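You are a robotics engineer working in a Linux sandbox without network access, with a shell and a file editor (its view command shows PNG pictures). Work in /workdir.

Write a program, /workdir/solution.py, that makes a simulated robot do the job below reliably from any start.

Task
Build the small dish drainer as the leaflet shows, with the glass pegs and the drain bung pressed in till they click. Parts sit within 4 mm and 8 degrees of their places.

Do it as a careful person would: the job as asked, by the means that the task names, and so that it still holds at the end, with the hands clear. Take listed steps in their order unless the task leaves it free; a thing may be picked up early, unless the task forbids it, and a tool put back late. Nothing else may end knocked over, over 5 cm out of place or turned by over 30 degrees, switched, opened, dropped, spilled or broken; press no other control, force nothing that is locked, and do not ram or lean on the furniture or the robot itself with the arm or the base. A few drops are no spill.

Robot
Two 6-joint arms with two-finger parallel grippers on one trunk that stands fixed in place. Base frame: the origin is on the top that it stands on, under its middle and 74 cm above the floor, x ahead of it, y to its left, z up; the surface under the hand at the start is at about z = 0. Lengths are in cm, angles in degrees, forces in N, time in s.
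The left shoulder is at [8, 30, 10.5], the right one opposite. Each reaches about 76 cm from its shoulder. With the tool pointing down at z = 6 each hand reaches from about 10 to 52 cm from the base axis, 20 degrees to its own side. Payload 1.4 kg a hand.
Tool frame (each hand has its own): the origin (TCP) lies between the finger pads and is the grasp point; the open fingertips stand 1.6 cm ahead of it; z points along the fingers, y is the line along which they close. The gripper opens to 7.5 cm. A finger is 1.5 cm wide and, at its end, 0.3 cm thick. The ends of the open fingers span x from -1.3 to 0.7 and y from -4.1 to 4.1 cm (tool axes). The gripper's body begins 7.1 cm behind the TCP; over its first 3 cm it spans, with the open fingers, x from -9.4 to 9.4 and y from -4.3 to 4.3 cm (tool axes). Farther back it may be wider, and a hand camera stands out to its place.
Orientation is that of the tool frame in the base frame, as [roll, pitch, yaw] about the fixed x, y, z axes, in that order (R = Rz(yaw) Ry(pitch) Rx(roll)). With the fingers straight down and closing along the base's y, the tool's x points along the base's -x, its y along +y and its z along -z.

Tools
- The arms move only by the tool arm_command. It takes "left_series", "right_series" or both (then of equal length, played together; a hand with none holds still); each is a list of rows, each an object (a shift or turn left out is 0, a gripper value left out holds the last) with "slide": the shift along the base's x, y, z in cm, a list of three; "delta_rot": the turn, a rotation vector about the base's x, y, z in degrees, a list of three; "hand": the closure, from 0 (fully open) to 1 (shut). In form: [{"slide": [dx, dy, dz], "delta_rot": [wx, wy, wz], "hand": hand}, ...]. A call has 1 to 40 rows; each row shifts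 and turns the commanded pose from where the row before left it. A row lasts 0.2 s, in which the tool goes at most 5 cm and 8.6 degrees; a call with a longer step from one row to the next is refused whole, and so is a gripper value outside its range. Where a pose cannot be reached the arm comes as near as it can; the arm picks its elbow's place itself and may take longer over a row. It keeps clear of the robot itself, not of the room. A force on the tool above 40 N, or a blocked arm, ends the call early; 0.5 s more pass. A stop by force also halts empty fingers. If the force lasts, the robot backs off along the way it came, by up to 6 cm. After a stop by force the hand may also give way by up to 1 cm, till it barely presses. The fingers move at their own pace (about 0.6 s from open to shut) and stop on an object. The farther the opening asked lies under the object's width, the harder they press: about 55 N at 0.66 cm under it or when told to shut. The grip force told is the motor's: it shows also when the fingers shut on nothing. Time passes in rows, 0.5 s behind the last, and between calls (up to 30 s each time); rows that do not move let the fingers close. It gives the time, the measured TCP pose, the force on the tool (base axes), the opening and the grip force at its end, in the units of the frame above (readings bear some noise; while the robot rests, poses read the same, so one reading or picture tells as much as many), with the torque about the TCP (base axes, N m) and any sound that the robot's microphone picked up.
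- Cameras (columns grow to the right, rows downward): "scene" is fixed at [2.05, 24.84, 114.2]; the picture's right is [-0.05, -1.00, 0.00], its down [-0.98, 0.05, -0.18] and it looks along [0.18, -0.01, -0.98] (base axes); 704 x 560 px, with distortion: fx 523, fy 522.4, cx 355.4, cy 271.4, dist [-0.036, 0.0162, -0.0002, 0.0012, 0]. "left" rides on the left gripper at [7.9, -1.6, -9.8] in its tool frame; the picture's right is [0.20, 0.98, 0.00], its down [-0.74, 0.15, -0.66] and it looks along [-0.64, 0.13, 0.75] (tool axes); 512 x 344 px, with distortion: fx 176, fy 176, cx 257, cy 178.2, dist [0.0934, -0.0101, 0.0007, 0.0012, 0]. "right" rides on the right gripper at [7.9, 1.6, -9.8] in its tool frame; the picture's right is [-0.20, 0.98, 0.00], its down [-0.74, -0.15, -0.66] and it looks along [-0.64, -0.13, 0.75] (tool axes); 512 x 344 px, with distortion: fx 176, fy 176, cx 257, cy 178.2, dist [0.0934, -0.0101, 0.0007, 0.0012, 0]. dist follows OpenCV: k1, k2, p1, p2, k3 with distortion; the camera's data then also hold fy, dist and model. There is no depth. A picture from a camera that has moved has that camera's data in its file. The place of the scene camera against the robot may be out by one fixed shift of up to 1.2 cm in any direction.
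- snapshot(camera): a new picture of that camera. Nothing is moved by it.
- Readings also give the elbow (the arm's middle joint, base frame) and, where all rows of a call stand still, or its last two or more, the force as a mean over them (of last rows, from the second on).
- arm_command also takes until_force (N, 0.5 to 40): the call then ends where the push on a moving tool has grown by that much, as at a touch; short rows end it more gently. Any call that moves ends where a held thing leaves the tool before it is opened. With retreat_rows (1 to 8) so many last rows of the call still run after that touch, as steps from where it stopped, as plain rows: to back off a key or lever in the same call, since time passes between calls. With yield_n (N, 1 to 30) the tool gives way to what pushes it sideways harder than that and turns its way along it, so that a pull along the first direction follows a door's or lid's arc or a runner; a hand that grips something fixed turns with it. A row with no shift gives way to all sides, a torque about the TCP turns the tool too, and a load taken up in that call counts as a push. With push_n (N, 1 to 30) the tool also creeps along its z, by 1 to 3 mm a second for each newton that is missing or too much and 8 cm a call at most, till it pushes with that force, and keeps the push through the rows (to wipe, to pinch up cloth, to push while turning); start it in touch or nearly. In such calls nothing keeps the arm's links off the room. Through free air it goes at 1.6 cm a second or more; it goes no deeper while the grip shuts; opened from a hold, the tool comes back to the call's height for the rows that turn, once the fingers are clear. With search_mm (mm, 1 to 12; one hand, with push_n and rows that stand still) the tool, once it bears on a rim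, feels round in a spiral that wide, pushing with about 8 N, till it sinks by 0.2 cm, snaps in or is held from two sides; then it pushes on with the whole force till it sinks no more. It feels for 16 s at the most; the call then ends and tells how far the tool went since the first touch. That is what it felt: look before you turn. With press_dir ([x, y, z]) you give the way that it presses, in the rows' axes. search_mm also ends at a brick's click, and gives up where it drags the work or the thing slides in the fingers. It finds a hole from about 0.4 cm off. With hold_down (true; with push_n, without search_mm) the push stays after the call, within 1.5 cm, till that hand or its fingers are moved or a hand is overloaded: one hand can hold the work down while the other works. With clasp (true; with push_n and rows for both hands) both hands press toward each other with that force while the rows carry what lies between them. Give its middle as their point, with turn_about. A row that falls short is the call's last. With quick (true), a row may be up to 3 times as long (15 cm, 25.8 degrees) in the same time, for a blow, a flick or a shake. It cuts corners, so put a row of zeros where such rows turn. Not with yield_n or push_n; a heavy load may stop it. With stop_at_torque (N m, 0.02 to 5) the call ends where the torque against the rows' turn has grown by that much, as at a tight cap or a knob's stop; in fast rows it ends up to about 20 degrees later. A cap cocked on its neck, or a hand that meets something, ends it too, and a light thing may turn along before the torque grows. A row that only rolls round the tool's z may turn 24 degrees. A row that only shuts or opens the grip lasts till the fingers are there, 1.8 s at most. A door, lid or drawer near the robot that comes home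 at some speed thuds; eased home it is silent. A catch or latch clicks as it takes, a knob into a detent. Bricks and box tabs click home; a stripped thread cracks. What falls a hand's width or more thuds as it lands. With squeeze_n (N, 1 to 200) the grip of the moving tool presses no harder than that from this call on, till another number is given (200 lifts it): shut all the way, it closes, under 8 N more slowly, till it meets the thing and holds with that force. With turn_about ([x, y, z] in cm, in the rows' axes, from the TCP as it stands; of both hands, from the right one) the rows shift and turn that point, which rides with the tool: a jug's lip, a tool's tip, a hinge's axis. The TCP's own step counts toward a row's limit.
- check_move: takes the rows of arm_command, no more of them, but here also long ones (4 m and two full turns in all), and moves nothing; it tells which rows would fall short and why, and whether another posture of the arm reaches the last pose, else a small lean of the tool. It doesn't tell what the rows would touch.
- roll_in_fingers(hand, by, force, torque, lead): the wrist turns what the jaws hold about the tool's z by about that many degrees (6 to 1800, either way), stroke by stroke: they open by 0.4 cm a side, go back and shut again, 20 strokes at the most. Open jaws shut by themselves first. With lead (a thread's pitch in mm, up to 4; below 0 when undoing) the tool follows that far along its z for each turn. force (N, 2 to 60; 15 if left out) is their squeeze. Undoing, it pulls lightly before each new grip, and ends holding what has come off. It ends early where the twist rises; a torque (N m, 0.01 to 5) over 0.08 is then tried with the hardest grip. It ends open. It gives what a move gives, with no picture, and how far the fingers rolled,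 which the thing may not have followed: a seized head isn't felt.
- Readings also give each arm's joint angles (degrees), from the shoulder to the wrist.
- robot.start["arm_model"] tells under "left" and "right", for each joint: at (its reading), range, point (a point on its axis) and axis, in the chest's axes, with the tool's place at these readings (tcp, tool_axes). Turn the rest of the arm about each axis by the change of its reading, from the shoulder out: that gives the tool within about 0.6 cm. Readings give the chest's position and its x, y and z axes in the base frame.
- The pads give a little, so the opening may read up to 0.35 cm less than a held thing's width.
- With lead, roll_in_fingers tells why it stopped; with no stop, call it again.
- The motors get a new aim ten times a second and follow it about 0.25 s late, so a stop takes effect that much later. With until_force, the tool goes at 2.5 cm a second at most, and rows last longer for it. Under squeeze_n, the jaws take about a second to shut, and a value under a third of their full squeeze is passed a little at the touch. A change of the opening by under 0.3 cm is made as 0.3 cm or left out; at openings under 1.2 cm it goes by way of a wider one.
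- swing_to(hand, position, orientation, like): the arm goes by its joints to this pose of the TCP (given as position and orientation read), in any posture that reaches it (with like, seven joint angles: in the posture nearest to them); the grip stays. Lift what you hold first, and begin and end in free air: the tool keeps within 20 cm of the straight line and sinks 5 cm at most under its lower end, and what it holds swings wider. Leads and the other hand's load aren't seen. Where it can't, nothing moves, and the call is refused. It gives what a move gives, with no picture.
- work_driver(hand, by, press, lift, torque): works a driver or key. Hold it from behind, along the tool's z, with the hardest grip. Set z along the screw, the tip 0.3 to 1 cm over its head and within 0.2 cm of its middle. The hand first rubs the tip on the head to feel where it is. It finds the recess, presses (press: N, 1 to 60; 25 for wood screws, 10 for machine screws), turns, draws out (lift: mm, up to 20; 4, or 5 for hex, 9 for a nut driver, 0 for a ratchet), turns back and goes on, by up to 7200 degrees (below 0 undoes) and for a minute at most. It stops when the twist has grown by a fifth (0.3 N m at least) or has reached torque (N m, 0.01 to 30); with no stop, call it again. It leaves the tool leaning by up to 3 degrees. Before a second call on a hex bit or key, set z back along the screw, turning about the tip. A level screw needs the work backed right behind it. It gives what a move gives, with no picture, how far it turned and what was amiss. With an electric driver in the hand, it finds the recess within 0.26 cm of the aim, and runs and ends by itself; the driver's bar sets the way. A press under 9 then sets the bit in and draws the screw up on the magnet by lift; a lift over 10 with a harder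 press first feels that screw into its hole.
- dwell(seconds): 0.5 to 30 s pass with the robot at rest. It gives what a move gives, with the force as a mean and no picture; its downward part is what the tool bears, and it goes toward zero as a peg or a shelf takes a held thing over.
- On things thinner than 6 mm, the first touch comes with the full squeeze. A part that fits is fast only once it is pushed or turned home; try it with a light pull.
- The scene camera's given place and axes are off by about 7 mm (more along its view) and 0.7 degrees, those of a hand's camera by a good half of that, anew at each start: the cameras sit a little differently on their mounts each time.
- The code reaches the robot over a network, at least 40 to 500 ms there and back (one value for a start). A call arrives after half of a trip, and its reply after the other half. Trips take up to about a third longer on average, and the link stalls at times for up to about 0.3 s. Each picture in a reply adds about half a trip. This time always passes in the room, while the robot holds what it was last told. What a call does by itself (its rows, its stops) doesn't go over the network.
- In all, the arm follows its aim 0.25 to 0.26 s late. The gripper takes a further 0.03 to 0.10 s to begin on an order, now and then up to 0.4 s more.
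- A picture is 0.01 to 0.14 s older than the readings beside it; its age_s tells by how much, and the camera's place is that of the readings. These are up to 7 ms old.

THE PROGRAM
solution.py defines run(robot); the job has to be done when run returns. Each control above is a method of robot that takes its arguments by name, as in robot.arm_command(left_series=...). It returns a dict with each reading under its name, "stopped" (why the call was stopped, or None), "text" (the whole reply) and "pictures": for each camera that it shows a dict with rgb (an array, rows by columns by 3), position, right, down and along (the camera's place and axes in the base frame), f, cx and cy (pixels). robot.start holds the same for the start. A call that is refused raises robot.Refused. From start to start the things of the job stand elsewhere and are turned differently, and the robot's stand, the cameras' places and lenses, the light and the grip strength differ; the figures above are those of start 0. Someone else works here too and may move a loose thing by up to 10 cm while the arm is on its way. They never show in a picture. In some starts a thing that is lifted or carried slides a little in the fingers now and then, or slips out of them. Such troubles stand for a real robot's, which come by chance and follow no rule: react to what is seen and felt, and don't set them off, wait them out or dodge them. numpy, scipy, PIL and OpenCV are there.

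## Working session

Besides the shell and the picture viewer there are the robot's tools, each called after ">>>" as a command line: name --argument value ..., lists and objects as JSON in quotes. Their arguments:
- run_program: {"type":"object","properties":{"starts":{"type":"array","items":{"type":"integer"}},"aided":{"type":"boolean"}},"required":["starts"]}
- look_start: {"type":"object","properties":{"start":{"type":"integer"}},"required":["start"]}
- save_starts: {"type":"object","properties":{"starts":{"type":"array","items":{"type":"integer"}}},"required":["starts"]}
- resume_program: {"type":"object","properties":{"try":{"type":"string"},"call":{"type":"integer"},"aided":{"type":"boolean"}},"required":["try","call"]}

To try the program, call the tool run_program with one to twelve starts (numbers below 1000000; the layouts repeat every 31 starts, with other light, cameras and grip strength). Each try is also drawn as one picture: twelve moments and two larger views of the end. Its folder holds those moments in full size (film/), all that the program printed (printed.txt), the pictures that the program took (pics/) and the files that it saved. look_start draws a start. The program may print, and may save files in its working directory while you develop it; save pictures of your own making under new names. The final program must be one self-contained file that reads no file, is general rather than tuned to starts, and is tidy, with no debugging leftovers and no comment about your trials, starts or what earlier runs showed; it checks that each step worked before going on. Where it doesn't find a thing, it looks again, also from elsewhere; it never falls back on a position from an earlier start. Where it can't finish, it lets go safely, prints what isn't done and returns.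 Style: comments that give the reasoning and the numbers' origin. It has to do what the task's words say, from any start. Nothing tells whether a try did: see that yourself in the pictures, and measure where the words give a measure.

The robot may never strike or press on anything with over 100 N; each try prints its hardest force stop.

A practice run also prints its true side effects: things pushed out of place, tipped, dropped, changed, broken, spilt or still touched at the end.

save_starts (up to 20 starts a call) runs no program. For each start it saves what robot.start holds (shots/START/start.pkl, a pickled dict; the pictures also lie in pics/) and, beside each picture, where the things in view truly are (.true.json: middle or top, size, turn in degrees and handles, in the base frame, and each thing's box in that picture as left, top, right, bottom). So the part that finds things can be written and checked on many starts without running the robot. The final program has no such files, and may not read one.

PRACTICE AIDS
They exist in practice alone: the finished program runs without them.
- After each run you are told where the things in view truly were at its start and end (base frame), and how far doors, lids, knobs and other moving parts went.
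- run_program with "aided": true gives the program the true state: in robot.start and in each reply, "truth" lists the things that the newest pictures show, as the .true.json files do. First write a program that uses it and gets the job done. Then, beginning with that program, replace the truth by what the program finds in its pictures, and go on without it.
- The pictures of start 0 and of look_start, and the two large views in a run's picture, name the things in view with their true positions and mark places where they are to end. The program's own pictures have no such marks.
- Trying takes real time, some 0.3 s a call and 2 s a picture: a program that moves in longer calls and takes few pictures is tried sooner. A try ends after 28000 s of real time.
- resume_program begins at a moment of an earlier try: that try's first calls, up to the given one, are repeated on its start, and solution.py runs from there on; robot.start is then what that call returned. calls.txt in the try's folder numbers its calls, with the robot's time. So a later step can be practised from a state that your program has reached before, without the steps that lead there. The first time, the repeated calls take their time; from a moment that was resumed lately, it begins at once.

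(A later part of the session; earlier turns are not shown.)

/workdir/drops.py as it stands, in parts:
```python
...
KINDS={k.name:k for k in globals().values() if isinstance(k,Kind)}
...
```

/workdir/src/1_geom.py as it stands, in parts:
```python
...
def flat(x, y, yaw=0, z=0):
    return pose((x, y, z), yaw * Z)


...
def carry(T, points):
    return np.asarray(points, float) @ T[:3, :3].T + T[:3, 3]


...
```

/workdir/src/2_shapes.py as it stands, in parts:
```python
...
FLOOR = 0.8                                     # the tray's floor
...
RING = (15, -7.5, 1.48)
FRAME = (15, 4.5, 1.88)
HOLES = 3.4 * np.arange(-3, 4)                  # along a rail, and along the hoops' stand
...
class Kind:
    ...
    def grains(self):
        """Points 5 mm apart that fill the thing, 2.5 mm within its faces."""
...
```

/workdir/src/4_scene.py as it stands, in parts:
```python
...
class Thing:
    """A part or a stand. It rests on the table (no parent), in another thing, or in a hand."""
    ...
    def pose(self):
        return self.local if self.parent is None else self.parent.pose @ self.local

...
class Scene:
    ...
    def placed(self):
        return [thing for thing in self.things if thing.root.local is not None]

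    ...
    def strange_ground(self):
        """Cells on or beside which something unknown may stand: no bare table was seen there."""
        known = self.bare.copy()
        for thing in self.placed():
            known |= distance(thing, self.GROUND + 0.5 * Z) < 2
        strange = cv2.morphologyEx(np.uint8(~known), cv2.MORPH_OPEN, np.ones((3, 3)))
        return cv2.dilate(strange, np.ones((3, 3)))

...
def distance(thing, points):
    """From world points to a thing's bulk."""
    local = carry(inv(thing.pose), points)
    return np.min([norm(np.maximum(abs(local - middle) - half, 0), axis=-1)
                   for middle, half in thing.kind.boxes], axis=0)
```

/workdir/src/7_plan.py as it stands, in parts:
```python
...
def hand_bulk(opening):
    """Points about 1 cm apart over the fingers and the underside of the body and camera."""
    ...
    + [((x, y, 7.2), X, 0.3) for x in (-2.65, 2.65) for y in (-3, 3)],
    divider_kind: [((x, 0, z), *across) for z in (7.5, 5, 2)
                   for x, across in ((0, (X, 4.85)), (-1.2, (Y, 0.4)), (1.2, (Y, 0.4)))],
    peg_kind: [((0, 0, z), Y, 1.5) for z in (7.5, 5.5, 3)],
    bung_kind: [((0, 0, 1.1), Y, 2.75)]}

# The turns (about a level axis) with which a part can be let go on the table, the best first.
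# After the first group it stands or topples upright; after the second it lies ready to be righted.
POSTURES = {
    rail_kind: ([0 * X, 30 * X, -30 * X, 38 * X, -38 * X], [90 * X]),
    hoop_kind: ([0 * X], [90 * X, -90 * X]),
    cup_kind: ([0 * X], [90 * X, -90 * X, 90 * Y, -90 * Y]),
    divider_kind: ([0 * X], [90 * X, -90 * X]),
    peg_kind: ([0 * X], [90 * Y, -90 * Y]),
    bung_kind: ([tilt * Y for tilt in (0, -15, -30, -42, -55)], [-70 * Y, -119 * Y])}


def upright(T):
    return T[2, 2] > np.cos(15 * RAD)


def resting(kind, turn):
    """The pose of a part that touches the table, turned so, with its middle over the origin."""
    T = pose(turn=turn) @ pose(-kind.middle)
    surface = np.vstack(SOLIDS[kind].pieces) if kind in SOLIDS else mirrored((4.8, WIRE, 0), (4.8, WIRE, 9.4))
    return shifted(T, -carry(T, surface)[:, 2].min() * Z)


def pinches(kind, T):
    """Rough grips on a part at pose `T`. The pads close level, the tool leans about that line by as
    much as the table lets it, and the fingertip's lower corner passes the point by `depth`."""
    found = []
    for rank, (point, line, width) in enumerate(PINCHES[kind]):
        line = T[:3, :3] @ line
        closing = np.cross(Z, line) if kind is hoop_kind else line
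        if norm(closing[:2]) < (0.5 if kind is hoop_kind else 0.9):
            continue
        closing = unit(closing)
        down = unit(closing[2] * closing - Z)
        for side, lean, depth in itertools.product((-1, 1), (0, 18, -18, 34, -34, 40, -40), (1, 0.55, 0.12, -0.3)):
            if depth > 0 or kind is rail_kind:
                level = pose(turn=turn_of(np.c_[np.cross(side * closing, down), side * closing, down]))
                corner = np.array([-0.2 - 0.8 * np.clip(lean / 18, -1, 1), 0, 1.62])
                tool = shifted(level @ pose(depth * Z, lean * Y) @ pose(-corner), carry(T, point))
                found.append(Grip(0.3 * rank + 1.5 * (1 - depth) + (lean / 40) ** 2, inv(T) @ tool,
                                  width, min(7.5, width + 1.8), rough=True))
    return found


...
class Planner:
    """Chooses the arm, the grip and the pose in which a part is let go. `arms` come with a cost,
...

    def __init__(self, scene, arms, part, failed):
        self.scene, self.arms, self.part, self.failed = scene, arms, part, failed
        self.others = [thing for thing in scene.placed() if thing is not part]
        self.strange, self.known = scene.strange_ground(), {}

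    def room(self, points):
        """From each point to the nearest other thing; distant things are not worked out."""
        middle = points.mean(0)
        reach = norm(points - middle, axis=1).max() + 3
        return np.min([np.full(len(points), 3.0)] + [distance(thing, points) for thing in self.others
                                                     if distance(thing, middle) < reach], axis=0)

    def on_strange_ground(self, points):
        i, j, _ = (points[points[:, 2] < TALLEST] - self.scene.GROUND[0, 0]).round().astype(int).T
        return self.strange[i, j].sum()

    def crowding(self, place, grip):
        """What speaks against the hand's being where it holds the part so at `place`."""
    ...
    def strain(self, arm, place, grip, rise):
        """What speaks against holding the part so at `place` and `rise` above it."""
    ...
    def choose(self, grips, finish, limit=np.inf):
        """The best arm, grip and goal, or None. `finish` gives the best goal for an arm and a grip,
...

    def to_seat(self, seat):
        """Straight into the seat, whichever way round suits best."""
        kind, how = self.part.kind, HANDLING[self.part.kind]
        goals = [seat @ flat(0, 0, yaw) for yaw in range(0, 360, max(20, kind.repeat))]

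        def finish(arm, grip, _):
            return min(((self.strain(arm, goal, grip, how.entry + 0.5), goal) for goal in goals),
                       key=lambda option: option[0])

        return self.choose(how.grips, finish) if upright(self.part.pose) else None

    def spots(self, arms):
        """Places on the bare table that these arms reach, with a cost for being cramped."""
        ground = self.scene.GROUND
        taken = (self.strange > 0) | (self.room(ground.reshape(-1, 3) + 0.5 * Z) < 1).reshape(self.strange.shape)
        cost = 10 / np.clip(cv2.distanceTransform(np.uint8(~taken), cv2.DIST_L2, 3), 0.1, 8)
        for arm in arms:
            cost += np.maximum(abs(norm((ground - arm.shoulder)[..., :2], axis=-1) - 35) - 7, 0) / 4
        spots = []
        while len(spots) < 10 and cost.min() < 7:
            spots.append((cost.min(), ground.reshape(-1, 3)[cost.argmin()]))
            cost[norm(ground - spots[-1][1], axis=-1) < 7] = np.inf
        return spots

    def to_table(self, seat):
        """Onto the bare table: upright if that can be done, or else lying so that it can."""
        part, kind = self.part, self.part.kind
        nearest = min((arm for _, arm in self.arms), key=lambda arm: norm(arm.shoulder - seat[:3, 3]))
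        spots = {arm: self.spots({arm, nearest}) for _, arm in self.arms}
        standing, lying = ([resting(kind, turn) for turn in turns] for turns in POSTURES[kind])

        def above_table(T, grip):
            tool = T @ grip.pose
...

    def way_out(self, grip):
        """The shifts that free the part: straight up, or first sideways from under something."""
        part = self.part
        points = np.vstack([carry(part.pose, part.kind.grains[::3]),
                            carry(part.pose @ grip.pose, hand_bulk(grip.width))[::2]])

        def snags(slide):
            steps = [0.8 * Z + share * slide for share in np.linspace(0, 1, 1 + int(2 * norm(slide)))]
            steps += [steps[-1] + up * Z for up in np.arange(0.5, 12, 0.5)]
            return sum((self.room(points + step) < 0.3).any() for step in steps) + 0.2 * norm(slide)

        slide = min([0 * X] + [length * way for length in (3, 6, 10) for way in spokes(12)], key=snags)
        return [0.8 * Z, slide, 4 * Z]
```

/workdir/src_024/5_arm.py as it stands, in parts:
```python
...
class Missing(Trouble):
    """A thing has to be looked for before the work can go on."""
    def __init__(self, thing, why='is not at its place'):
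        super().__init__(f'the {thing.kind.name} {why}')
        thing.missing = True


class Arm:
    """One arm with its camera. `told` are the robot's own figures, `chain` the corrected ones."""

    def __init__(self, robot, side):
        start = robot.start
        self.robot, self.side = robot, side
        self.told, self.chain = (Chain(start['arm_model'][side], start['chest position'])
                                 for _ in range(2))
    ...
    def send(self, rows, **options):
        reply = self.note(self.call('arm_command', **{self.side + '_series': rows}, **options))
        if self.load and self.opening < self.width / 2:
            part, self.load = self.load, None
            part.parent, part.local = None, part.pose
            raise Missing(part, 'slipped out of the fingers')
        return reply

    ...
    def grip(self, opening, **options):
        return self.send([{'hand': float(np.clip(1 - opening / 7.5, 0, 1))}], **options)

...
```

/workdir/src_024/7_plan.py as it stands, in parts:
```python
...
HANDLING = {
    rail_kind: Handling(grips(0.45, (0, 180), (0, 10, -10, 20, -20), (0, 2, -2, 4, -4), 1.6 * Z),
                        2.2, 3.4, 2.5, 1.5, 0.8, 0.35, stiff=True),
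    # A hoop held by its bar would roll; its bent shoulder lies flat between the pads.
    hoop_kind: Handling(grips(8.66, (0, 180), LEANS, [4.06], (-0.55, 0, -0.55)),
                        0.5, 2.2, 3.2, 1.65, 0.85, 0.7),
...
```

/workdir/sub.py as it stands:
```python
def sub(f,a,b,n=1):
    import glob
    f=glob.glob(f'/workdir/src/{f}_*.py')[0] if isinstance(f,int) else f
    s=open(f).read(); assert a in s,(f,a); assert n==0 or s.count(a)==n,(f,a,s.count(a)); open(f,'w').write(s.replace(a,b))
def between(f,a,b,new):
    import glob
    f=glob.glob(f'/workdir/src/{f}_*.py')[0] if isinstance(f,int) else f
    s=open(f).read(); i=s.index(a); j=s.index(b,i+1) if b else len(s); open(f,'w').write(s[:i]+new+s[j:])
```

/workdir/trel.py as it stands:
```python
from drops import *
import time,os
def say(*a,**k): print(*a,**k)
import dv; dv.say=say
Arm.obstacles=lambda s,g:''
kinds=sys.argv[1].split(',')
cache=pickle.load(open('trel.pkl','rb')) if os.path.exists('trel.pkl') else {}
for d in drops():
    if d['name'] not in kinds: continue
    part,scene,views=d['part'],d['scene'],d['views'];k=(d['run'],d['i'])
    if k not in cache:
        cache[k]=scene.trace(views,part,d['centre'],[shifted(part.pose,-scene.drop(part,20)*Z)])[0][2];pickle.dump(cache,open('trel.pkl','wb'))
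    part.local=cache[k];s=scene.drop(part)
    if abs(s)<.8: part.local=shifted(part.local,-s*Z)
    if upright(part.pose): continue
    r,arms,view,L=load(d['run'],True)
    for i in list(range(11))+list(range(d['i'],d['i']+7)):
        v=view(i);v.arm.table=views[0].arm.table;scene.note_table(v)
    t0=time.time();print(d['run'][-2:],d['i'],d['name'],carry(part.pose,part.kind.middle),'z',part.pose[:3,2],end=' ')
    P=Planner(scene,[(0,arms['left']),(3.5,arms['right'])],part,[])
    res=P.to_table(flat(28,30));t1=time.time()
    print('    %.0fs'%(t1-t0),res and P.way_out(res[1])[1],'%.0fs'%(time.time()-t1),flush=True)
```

```bash
cd /workdir && python3 - <<'E'
from sub import *
# ---------------- arm
sub(5,'''        super().__init__(f'the {thing.kind.name} {why}')
        thing.missing = True
''','''        super().__init__(f'the {thing.kind.name} {why}')
        thing.missing = True


class Fallen(Missing):
    """A part may now lie anywhere near, and any way up."""

    def __init__(self, part, why):
        super().__init__(part, why)
        part.parent, part.local, part.fallen = None, part.pose, True
''')
sub(5,'''            part.parent, part.local = None, part.pose
            raise Missing(part, 'slipped out of the fingers')''','''            raise Fallen(part, 'slipped out of the fingers')''')

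# ---------------- plan
between(7,"# The turns (about a level axis)","def upright",'''# The turns (about a level axis) with which a part can be let go on the table, the best first.
# After the first group it stands or topples upright; after the second it lies ready to be righted.
# The slender parts would not stay standing, so they go from a slanted pinch into their seats.
POSTURES = {
    rail_kind: ([0 * X, 30 * X, -30 * X, 38 * X, -38 * X], [90 * X]),
    hoop_kind: ([], [90 * X, -90 * X]),
    cup_kind: ([0 * X], [90 * X, -90 * X, 90 * Y, -90 * Y]),
    divider_kind: ([], [90 * X, -90 * X]),
    peg_kind: ([], [90 * Y, -90 * Y]),
    bung_kind: ([tilt * Y for tilt in (0, -15, -30, -42, -55)], [-70 * Y, -119 * Y])}


''')
between(7,"    def to_seat(self, seat):","    def spots(",'''    def seating(self, arm, grip, *_):
        """The cost and the goal of the way round that suits the seat best."""
        rise = HANDLING[self.part.kind].entry + 0.5
        return min(((self.strain(arm, goal, grip, rise), goal) for goal in self.goals),
                   key=lambda option: option[0])

    def to_seat(self):
        kind = self.part.kind
        if upright(self.part.pose):
            return self.choose(HANDLING[kind].grips, self.seating)
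        return None if POSTURES[kind][0] else self.choose(pinches(kind, self.part.pose), self.seating, 12)

''')
sub(7,'''    def __init__(self, scene, arms, part, failed):
        self.scene, self.arms, self.part, self.failed = scene, arms, part, failed
''','''    def __init__(self, scene, arms, part, seat, failed):
        self.scene, self.arms, self.part, self.failed = scene, arms, part, failed
        self.goals = [seat @ flat(0, 0, yaw) for yaw in range(0, 360, max(20, part.kind.repeat))]
''')
sub(7,'''                                  width, min(7.5, width + 1.8), rough=True))
    return found''','''                                  width, min(7.5, width + 1.8), rough=True))
    return sorted(found, key=lambda grip: grip.cost)''')
between(7,"    def to_table(self, seat):","    def way_out(",'''    def to_table(self):
        """Onto the bare table: upright if that can be done, or else lying so that it can."""
        part, kind = self.part, self.part.kind
        nearest = min((arm for _, arm in self.arms), key=lambda arm: norm(arm.shoulder - self.goals[0][:3, 3]))
        spots = {arm: self.spots({arm, nearest}) for _, arm in self.arms}
        standing, lying = ([resting(kind, turn) for turn in turns] for turns in POSTURES[kind])

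        def above_table(T, grip):
            tool = T @ grip.pose
            return tool[2, 2] < -0.5 and carry(tool, hand_bulk(grip.opening))[:, 2].min() > 0

        def rights(grip):
            if standing:
                return any(above_table(T, grip) for T in standing)
            return self.seating(nearest, grip)[0] < 5

        @functools.cache
        def options(arm, lies):
            """Goals with their cost, which includes that of the next grip on the part."""
            found = []
            for rank, T in enumerate(lying if lies else standing):
                after, nexts = (T, [grip for grip in pinches(kind, T) if above_table(T, grip) and rights(grip)]
                                ) if lies else (standing[0], HANDLING[kind].grips)
                for (cost, spot), yaw in itertools.product(spots[arm], range(0, 360, 30)):
                    frame = flat(*spot[:2], yaw)
                    points = carry(frame @ T, kind.grains[::7])
                    if nexts and self.room(points).min() > 1.5 and not self.on_strange_ground(points):
                        found.append((cost + 0.5 * rank * (not lies), frame @ T, frame @ after, nexts[:8], T))
            return sorted(found, key=lambda option: option[0])

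        def finish(arm, grip, bound, lies):
            best = (bound, None)
            allowed = [T for T in (lying if lies else standing) if above_table(T, grip)]
            for cost, goal, after, nexts, T in options(arm, lies) if allowed else ():
                if cost + 0.5 < best[0] and any(T is ok for ok in allowed):
                    cost += self.strain(arm, goal, grip, 3)
                    if cost + 0.5 < best[0]:
                        cost += min(grip.cost + self.strain(nearest, after, grip, 3) for grip in nexts)
                        best = min(best, (cost, goal), key=lambda option: option[0])
            return (np.inf, None) if best[1] is None else best

        grips = HANDLING[kind].grips if upright(part.pose) else pinches(kind, part.pose)
        return (self.choose(grips, functools.partial(finish, lies=False), 16)
                or self.choose(grips, functools.partial(finish, lies=True), 30))

''')
sub(7,'''        for arm in arms:
            cost += np.maximum(''','''        cost[ground[..., 0] < 14] = np.inf      # the cameras were calibrated ahead of the shoulders
        for arm in arms:
            cost += np.maximum(''')
sub(7,"for z in (7.5, 5, 2)\n","for z in (9.2, 7.5, 5, 2)\n")
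sub(7,"for z in (7.5, 5.5, 3)]","for z in (8.5, 7, 5.5, 3)]")
E
python3 - <<'E'
import re
s=open('/workdir/trel.py').read()
s=s.replace("""    P=Planner(scene,[(0,arms['left']),(3.5,arms['right'])],part,[])
    res=P.to_table(flat(28,30));t1=time.time()""","""    tray=[t for t in scene.things if t.kind is tray_kind][0].pose
    seat={'hoop':flat(HOLES[3]-4.5,4.5,90,FLOOR),'divider':flat(*FRAME[:2],0,FLOOR+.4),'peg':flat(-.5,-7.5,0,FLOOR)}.get(d['name'],flat(*RING[:2],0,FLOOR))
    if d['name']=='divider':
        cup=[t for t in scene.things if t.kind is cup_kind][0];cup.local=tray@flat(*FRAME[:2],0,FLOOR)
    P=Planner(scene,[(0,arms['left']),(3.5,arms['right'])],part,tray@seat,[])
    res=P.to_seat();print('SEAT' if res else 'table',end=' ')
    res=res or P.to_table();t1=time.time()""")
open('/workdir/trel.py','w').write(s)
E
timeout 550 python3 trel.py hoop,divider,peg 2>&1 | sed 's/  */ /g'
```

```text
62 104 hoop [30.21 42.78 0.82] z [-0.48 0.88 -0.02] table 1s None 0s
62 114 hoop [30.25 42.7 0.84] z [-0.48 0.88 0. ] table 1s None 0s
62 124 divider [ 30.22 -13.9 2.47] z [ 0.42 -0.91 -0.01] table 3s None 0s
63 36 hoop [47.48 45.27 4.69] z [-0. 1. 0.] table 4s None 0s
63 46 hoop [29.93 65.72 3.64] z [-0.33 -0.94 -0.08] plan 2.7 left grip 2.6 axis [ 0.21 0.61 -0.77] to [30.71 36.21 0.8 ] [0. 0. 1.] [ 0.01 0.81 -0.58]
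SEAT 1s [0. 0. 0.] 1s
63 56 divider [27.67 5.29 0.33] z [-0.01 -1. -0.02] table 0s None 0s
63 66 peg [22.73 39.11 3.27] z [ 0.99 -0.14 0.04] table plan 6.6 left grip 0.9 axis [-0.31 0.04 -0.95] to [44. 47.3 0.78] [-0. -1. 0.] [-0. 0.34 -0.94]
 19s [0. 0. 0.] 1s
64 42 hoop [27.59 34.84 1.19] z [ 0.05 -1. -0.01] plan 5.5 left grip 2.3 axis [-0.03 0.64 -0.77] to [29.44 36.31 0.8 ] [0. 0. 1.] [ 0. 0.77 -0.63]
SEAT 1s [0. 0. 0.] 1s
64 52 divider [29.39 24.58 3.99] z [ 0.02 0.99 -0.15] plan 4.9 left grip 1.3 axis [-0.01 -0.64 -0.77] to [29.51 16.81 1.2 ] [0. 0. 1.] [ 0. -0.85 -0.52]
SEAT 1s [2.12 2.12 0. ] 1s
68 54 divider [ 22.33 -12.81 2.54] z [-0.23 -0.97 -0.06] table 3s None 0s
68 64 peg [18.48 34.46 2.54] z [-0.93 -0.31 0.2 ] table plan 9.2 left grip 2.2 axis [-0. -0. -1.] to [ 14. -19.3 0.78] [0. 1. 0.] [ 0. -0.2 -0.98]
 6s [0. 0. 0.] 1s
69 37 hoop [45.56 41.62 0.46] z [-0.86 0.51 -0.04] table plan 9.5 left grip 1.5 axis [ 0.26 -0.16 -0.95] to [49.07 44.65 0.26] [-0.87 0.5 0. ] [ 0.24 -0.12 -0.96]
 5s [0. 0. 0.] 1s
69 57 divider [22.88 9.44 1.36] z [-0.99 0.13 0.04] table 0s None 0s
70 37 hoop [29.78 37.63 2.95] z [-0.04 -1. -0.01] plan 3.7 left grip 2.3 axis [ 0.02 0.64 -0.77] to [30.2 35.98 0.8 ] [0. 0. 1.] [ 0.02 0.77 -0.64]
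SEAT 1s [0. 0. 0.] 1s
70 47 hoop [19.64 63.93 14.41] z [-0.76 -0.65 0.02] plan 2.4 left grip 0.7 axis [ 0.43 0.36 -0.83] to [30.2 35.98 0.8 ] [0. 0. 1.] [ 0.8 -0.16 -0.58]
SEAT 1s [0. 0. 0.] 1s
70 57 divider [ 27.07 -15.48 2.72] z [-0.07 -1. 0.01] table 3s None 0s
70 67 peg [16.33 27.28 2.46] z [-0.99 0.04 0.16] table plan 6.5 left grip 1.8 axis [-0.31 0.01 -0.95] to [34.35 63.59 0.78] [ 0.5 -0.87 0. ] [ 0.07 -0.13 -0.99]
 6s [0. 0. 0.] 1s
71 34 hoop [36.5 64.72 1.32] z [ 0.12 0.99 -0.05] table plan 18.1 left grip 3.6 axis [ 0.31 -0.04 -0.95] to [ 11.65 -17.07 0.26] [0.5 0.87 0. ] [ 0.53 -0.26 -0.81]
 4s [2.9 0.78 0. ] 1s
71 44 hoop [39.14 61.07 2.04] z [ 0.94 -0.1 -0.34] table plan 22.4 left grip 1.8 axis [ 0.31 -0.03 -0.95] to [ 9.3 -13. 0.26] [ 1. -0. 0.] [ 0.61 0.07 -0.79]
 5s [0. 0. 0.] 1s
71 54 divider [42.92 -8.89 0.39] z [ 0.72 0.7 -0.01] table plan 19.6 right grip 1.5 axis [ 0.2 0.24 -0.95] to [ 19.25 -12. 0.2 ] [-1. 0. 0.] [-0.31 0. -0.95]
 2s [0. 0. 0.] 1s
71 74 peg [23.16 24.58 2.48] z [ 0.88 -0.44 0.17] plan 5.3 left grip 2.9 axis [-0.5 0.25 -0.83] to [20.62 31.26 0.8 ] [0. 0. 1.] [ 0.47 -0.54 -0.69]
SEAT 2s [0. 0. 0.] 1s
74 36 hoop [47.23 68.77 3.61] z [ 1. -0.05 0.04] table 6s None 0s
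74 56 divider [ 31.14 -11.8 1.16] z [-0.03 0.99 0.11] table 2s None 0s
74 66 peg [28.95 1.69 1.66] z [-0.52 0.84 -0.15] table plan 9.5 left grip 1.3 axis [-0. 0. -1.] to [ 20.3 -11. 0.78] [-1. 0. 0.] [-0.15 -0. -0.99]
 4s [0. 0. 0.] 1s
74 76 peg [28.99 1.59 1.65] z [-0.5 0.85 -0.15] table plan 8.3 left grip 1.3 axis [ 0. -0. -1.] to [ 20.3 -11. 0.78] [-1. 0. 0.] [-0.15 0. -0.99]
 4s [0. 0. 0.] 1s
```

```bash
cd /workdir && python3 - <<'E'
import cv2,numpy as np
ims=[cv2.imread(f'shots/{s}/pics/'+[f for f in sorted(__import__('os').listdir(f'shots/{s}/pics')) if 'scene' in f and f.endswith('png')][0]) for s in (1,6,7,12)]
ims=[i[60:420] for i in ims]
cv2.imwrite('v/m.png',np.vstack([np.hstack(ims[:2]),np.hstack(ims[2:])]))
E
```

```text
(no output)
```

View /workdir/v/m.png

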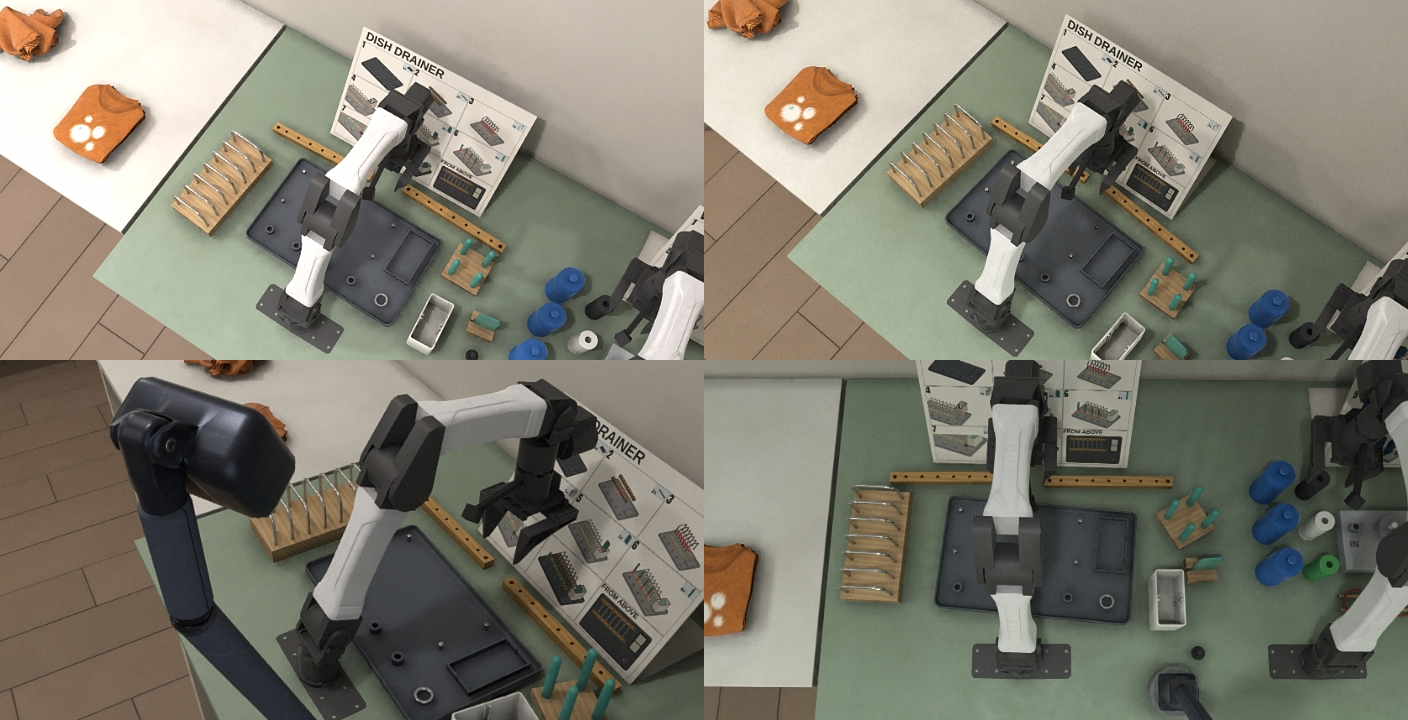

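```bash
cd /workdir && python3 - <<'E'
from sub import *
sub(7,'''        cost[ground[..., 0] < 14] = np.inf      # the cameras were calibrated ahead of the shoulders
''','''        cost[ground[..., 0] < 2] = np.inf       # the robot stands at the table's edge
        for _, arm in self.arms:                # a hand keeps away from the other arm's shoulder
            cost += 9 * (norm((ground - arm.shoulder)[..., :2], axis=-1) < 24)
''')
between(4,"        known = self.bare.copy()","        return cv2.dilate",'''        for thing in self.placed():     # what a known thing covers stays known once it is taken
            self.bare |= distance(thing, self.GROUND + 0.5 * Z) < 2
        strange = cv2.morphologyEx(np.uint8(~self.bare), cv2.MORPH_OPEN, np.ones((3, 3)))
''')
s=open('trel.py').read()
s=s.replace("if d['name'] not in kinds: continue","if d['name'] not in kinds or len(sys.argv)>2 and '%s_%d'%(d['run'][-2:],d['i']) not in sys.argv[2:]: continue")
s=s.replace("    t0=time.time();print","""    for n,T,miss,par in L[12]['things']: scene.bare|=distance(Thing(KINDS[n],None,T),scene.GROUND+.5*Z)<2
    t0=time.time();print""")
s+='''    if len(sys.argv)>2:
        for g in pinches(part.kind,part.pose):
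            T=part.pose@g.pose;b=hand_bulk(g.opening);pts=carry(T,b);c=P.crowding(part.pose,g)
            if pts[:,2].min()>-.1: print('%.1f'%g.cost,T[:3,3],T[:3,2],'low %.2f'%pts[:,2].min(),'room %.2f'%P.room(pts).min(),'own %.2f'%distance(part,pts).min(),'strange',P.on_strange_ground(pts),c,P.strain(arms['left'],part.pose,g,2),P.strain(arms['right'],part.pose,g,2))
'''
open('trel.py','w').write(s)
E
python3 trel.py divider 63_56 69_57 | sed 's/  */ /g' | head -70
```

```text
63 56 divider [27.67 5.29 0.33] z [-0.01 -1. -0.02] table 0s None 0s
1.3 [27.66 1.14 1.75] [-0.01 0. -1. ] low 0.11 room 0.00 own 0.87 strange 0 inf inf inf
1.3 [27.66 1.54 1.75] [-0.01 0. -1. ] low 0.11 room 0.00 own 0.87 strange 0 inf inf inf
1.5 [27.66 0.89 1.98] [-0.01 -0.31 -0.95] low 0.11 room 0.00 own 0.87 strange 0 inf inf inf
1.5 [27.66 1.41 1.85] [-0.01 0.31 -0.95] low 0.11 room 0.00 own 0.87 strange 0 inf inf inf
1.5 [27.67 1.79 1.98] [-0.01 0.31 -0.95] low 0.11 room 0.00 own 0.87 strange 0 inf inf inf
1.5 [27.66 1.27 1.85] [-0.01 -0.31 -0.95] low 0.11 room 0.00 own 0.87 strange 0 inf inf inf
2.0 [27.66 1.42 2.03] [-0.01 -0.56 -0.83] low 0.11 room 0.00 own 0.87 strange 0 inf inf inf
2.0 [27.66 0.93 1.81] [-0. 0.56 -0.83] low 0.11 room 0.00 own 0.87 strange 0 inf inf inf
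2.0 [27.66 1.27 2.03] [-0. 0.56 -0.83] low 0.11 room 0.00 own 0.87 strange 0 inf inf inf
2.0 [27.67 1.75 1.81] [-0.01 -0.56 -0.83] low 0.11 room 0.00 own 0.87 strange 0 inf inf inf
2.2 [27.67 2.84 1.78] [-0.01 0. -1. ] low 0.15 room 0.00 own 0.87 strange 0 inf inf inf
2.2 [27.67 3.24 1.78] [-0.01 0. -1. ] low 0.15 room 0.00 own 0.87 strange 0 inf inf inf
2.3 [27.67 1.62 2.01] [-0.01 -0.64 -0.77] low 0.11 room 0.00 own 0.87 strange 0 inf inf inf
2.3 [27.66 0.76 1.75] [-0. 0.64 -0.77] low 0.11 room 0.00 own 0.87 strange 0 inf inf inf
2.3 [27.66 1.07 2.01] [-0. 0.64 -0.77] low 0.11 room 0.00 own 0.87 strange 0 inf inf inf
2.3 [27.67 1.93 1.75] [-0.01 -0.64 -0.77] low 0.11 room 0.00 own 0.87 strange 0 inf inf inf
2.4 [27.67 2.59 2.01] [-0.01 -0.31 -0.95] low 0.15 room 0.00 own 0.87 strange 0 inf inf inf
2.4 [27.67 3.11 1.89] [-0.01 0.31 -0.95] low 0.15 room 0.00 own 0.87 strange 0 inf inf inf
2.4 [27.68 3.49 2.01] [-0.01 0.31 -0.95] low 0.15 room 0.00 own 0.87 strange 0 inf inf inf
2.4 [27.67 2.97 1.89] [-0.01 -0.31 -0.95] low 0.15 room 0.00 own 0.87 strange 0 inf inf inf
2.9 [27.68 3.12 2.07] [-0.01 -0.56 -0.83] low 0.15 room 0.00 own 0.87 strange 0 inf inf inf
2.9 [27.67 2.63 1.84] [-0. 0.56 -0.83] low 0.15 room 0.00 own 0.87 strange 0 inf inf inf
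2.9 [27.68 2.97 2.07] [-0. 0.56 -0.83] low 0.15 room 0.00 own 0.87 strange 0 inf inf inf
2.9 [27.68 3.45 1.84] [-0.01 -0.56 -0.83] low 0.15 room 0.00 own 0.87 strange 0 inf inf inf
3.1 [27.69 5.34 1.84] [-0.01 0. -1. ] low 0.21 room 0.00 own 0.87 strange 0 inf inf inf
3.1 [27.69 5.74 1.84] [-0.01 0. -1. ] low 0.21 room 0.00 own 0.87 strange 0 inf inf inf
3.2 [27.68 3.32 2.05] [-0.01 -0.64 -0.77] low 0.15 room 0.00 own 0.87 strange 0 inf inf inf
3.2 [27.67 2.46 1.79] [-0. 0.64 -0.77] low 0.15 room 0.00 own 0.87 strange 0 inf inf inf
3.2 [27.67 2.77 2.05] [-0. 0.64 -0.77] low 0.15 room 0.00 own 0.87 strange 0 inf inf inf
3.2 [27.68 3.62 1.79] [-0.01 -0.64 -0.77] low 0.15 room 0.00 own 0.87 strange 0 inf inf inf
3.3 [27.69 5.09 2.07] [-0.01 -0.31 -0.95] low 0.21 room 0.00 own 0.87 strange 0 inf inf inf
3.3 [27.69 5.61 1.95] [-0.01 0.31 -0.95] low 0.21 room 0.00 own 0.87 strange 0 inf inf inf
3.3 [27.7 5.99 2.07] [-0.01 0.31 -0.95] low 0.21 room 0.00 own 0.87 strange 0 inf inf inf
3.3 [27.69 5.47 1.95] [-0.01 -0.31 -0.95] low 0.21 room 0.00 own 0.87 strange 0 inf inf inf
3.8 [27.69 5.62 2.12] [-0.01 -0.56 -0.83] low 0.20 room 0.00 own 0.87 strange 0 inf inf inf
3.8 [27.69 5.13 1.9 ] [-0. 0.56 -0.83] low 0.20 room 0.00 own 0.87 strange 0 inf inf inf
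3.8 [27.69 5.47 2.12] [-0. 0.56 -0.83] low 0.20 room 0.00 own 0.87 strange 0 inf inf inf
3.8 [27.69 5.95 1.9 ] [-0.01 -0.56 -0.83] low 0.20 room 0.00 own 0.87 strange 0 inf inf inf
4.0 [27.71 8.34 1.91] [-0.01 0. -1. ] low 0.27 room 0.00 own 0.87 strange 0 inf inf inf
4.0 [27.71 8.74 1.91] [-0.01 0. -1. ] low 0.27 room 0.00 own 0.87 strange 0 inf inf inf
4.1 [27.69 5.82 2.1 ] [-0.01 -0.64 -0.77] low 0.20 room 0.00 own 0.87 strange 0 inf inf inf
4.1 [27.69 4.96 1.85] [-0. 0.64 -0.77] low 0.20 room 0.00 own 0.87 strange 0 inf inf inf
4.1 [27.69 5.27 2.1 ] [-0. 0.64 -0.77] low 0.20 room 0.00 own 0.87 strange 0 inf inf inf
4.1 [27.69 6.12 1.85] [-0.01 -0.64 -0.77] low 0.20 room 0.00 own 0.87 strange 0 inf inf inf
4.2 [27.71 8.09 2.14] [-0.01 -0.31 -0.95] low 0.27 room 0.00 own 0.87 strange 0 inf inf inf
4.2 [27.71 8.61 2.01] [-0.01 0.31 -0.95] low 0.27 room 0.00 own 0.87 strange 0 inf inf inf
4.2 [27.72 8.99 2.14] [-0.01 0.31 -0.95] low 0.27 room 0.00 own 0.87 strange 0 inf inf inf
4.2 [27.71 8.47 2.01] [-0.01 -0.31 -0.95] low 0.27 room 0.00 own 0.87 strange 0 inf inf inf
4.7 [27.71 8.62 2.19] [-0.01 -0.56 -0.83] low 0.27 room 0.00 own 0.87 strange 0 inf inf inf
4.7 [27.71 8.13 1.97] [-0. 0.56 -0.83] low 0.27 room 0.00 own 0.87 strange 0 inf inf inf
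4.7 [27.71 8.46 2.19] [-0. 0.56 -0.83] low 0.27 room 0.00 own 0.87 strange 0 inf inf inf
4.7 [27.71 8.95 1.97] [-0.01 -0.56 -0.83] low 0.27 room 0.00 own 0.87 strange 0 inf inf inf
5.0 [27.71 8.82 2.17] [-0.01 -0.64 -0.77] low 0.27 room 0.00 own 0.87 strange 0 inf inf inf
5.0 [27.71 7.96 1.91] [-0. 0.64 -0.77] low 0.27 room 0.00 own 0.87 strange 0 inf inf inf
5.0 [27.71 8.27 2.17] [-0. 0.64 -0.77] low 0.27 room 0.00 own 0.87 strange 0 inf inf inf
5.0 [27.71 9.12 1.91] [-0.01 -0.64 -0.77] low 0.27 room 0.00 own 0.87 strange 0 inf inf inf
69 57 divider [22.88 9.44 1.36] z [-0.99 0.13 0.04] table 0s None 0s
1.3 [18.68 9.37 2.9 ] [ 0.06 0.4 -0.91] low -0.03 room 1.15 own 0.87 strange 0 inf inf inf
1.3 [19.08 9.31 2.9 ] [ 0.06 0.4 -0.91] low -0.03 room 1.15 own 0.87 strange 0 inf inf inf
1.5 [18.42 9.32 3.11] [-0.25 0.42 -0.87] low -0.03 room 1.21 own 0.88 strange 0 inf inf inf
1.5 [18.95 9.29 3. ] [ 0.36 0.34 -0.87] low -0.03 room 1.22 own 0.88 strange 0 inf inf inf
1.5 [19.31 9.19 3.11] [ 0.36 0.34 -0.87] low -0.03 room 0.90 own 0.87 strange 0 inf inf inf
1.5 [18.81 9.31 3. ] [-0.25 0.42 -0.87] low -0.03 room 1.21 own 0.87 strange 0 inf inf inf
2.0 [18.94 9.22 3.16] [-0.51 0.41 -0.76] low -0.03 room 0.43 own 0.87 strange 0 inf inf inf
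2.0 [18.47 9.38 2.95] [ 0.6 0.25 -0.76] low -0.03 room 0.93 own 0.87 strange 0 inf inf inf
2.0 [18.79 9.24 3.16] [ 0.6 0.25 -0.76] low -0.03 room 0.00 own 0.87 strange 0 inf inf inf
2.0 [19.28 9.26 2.95] [-0.51 0.41 -0.76] low -0.03 room 0.19 own 0.87 strange 0 inf inf inf
2.2 [20.37 9.16 2.83] [ 0.06 0.4 -0.91] low -0.10 room 0.98 own 0.87 strange 0 inf inf inf
2.2 [20.76 9.1 2.83] [ 0.06 0.4 -0.91] low -0.10 room 0.98 own 0.87 strange 0 inf inf inf
```

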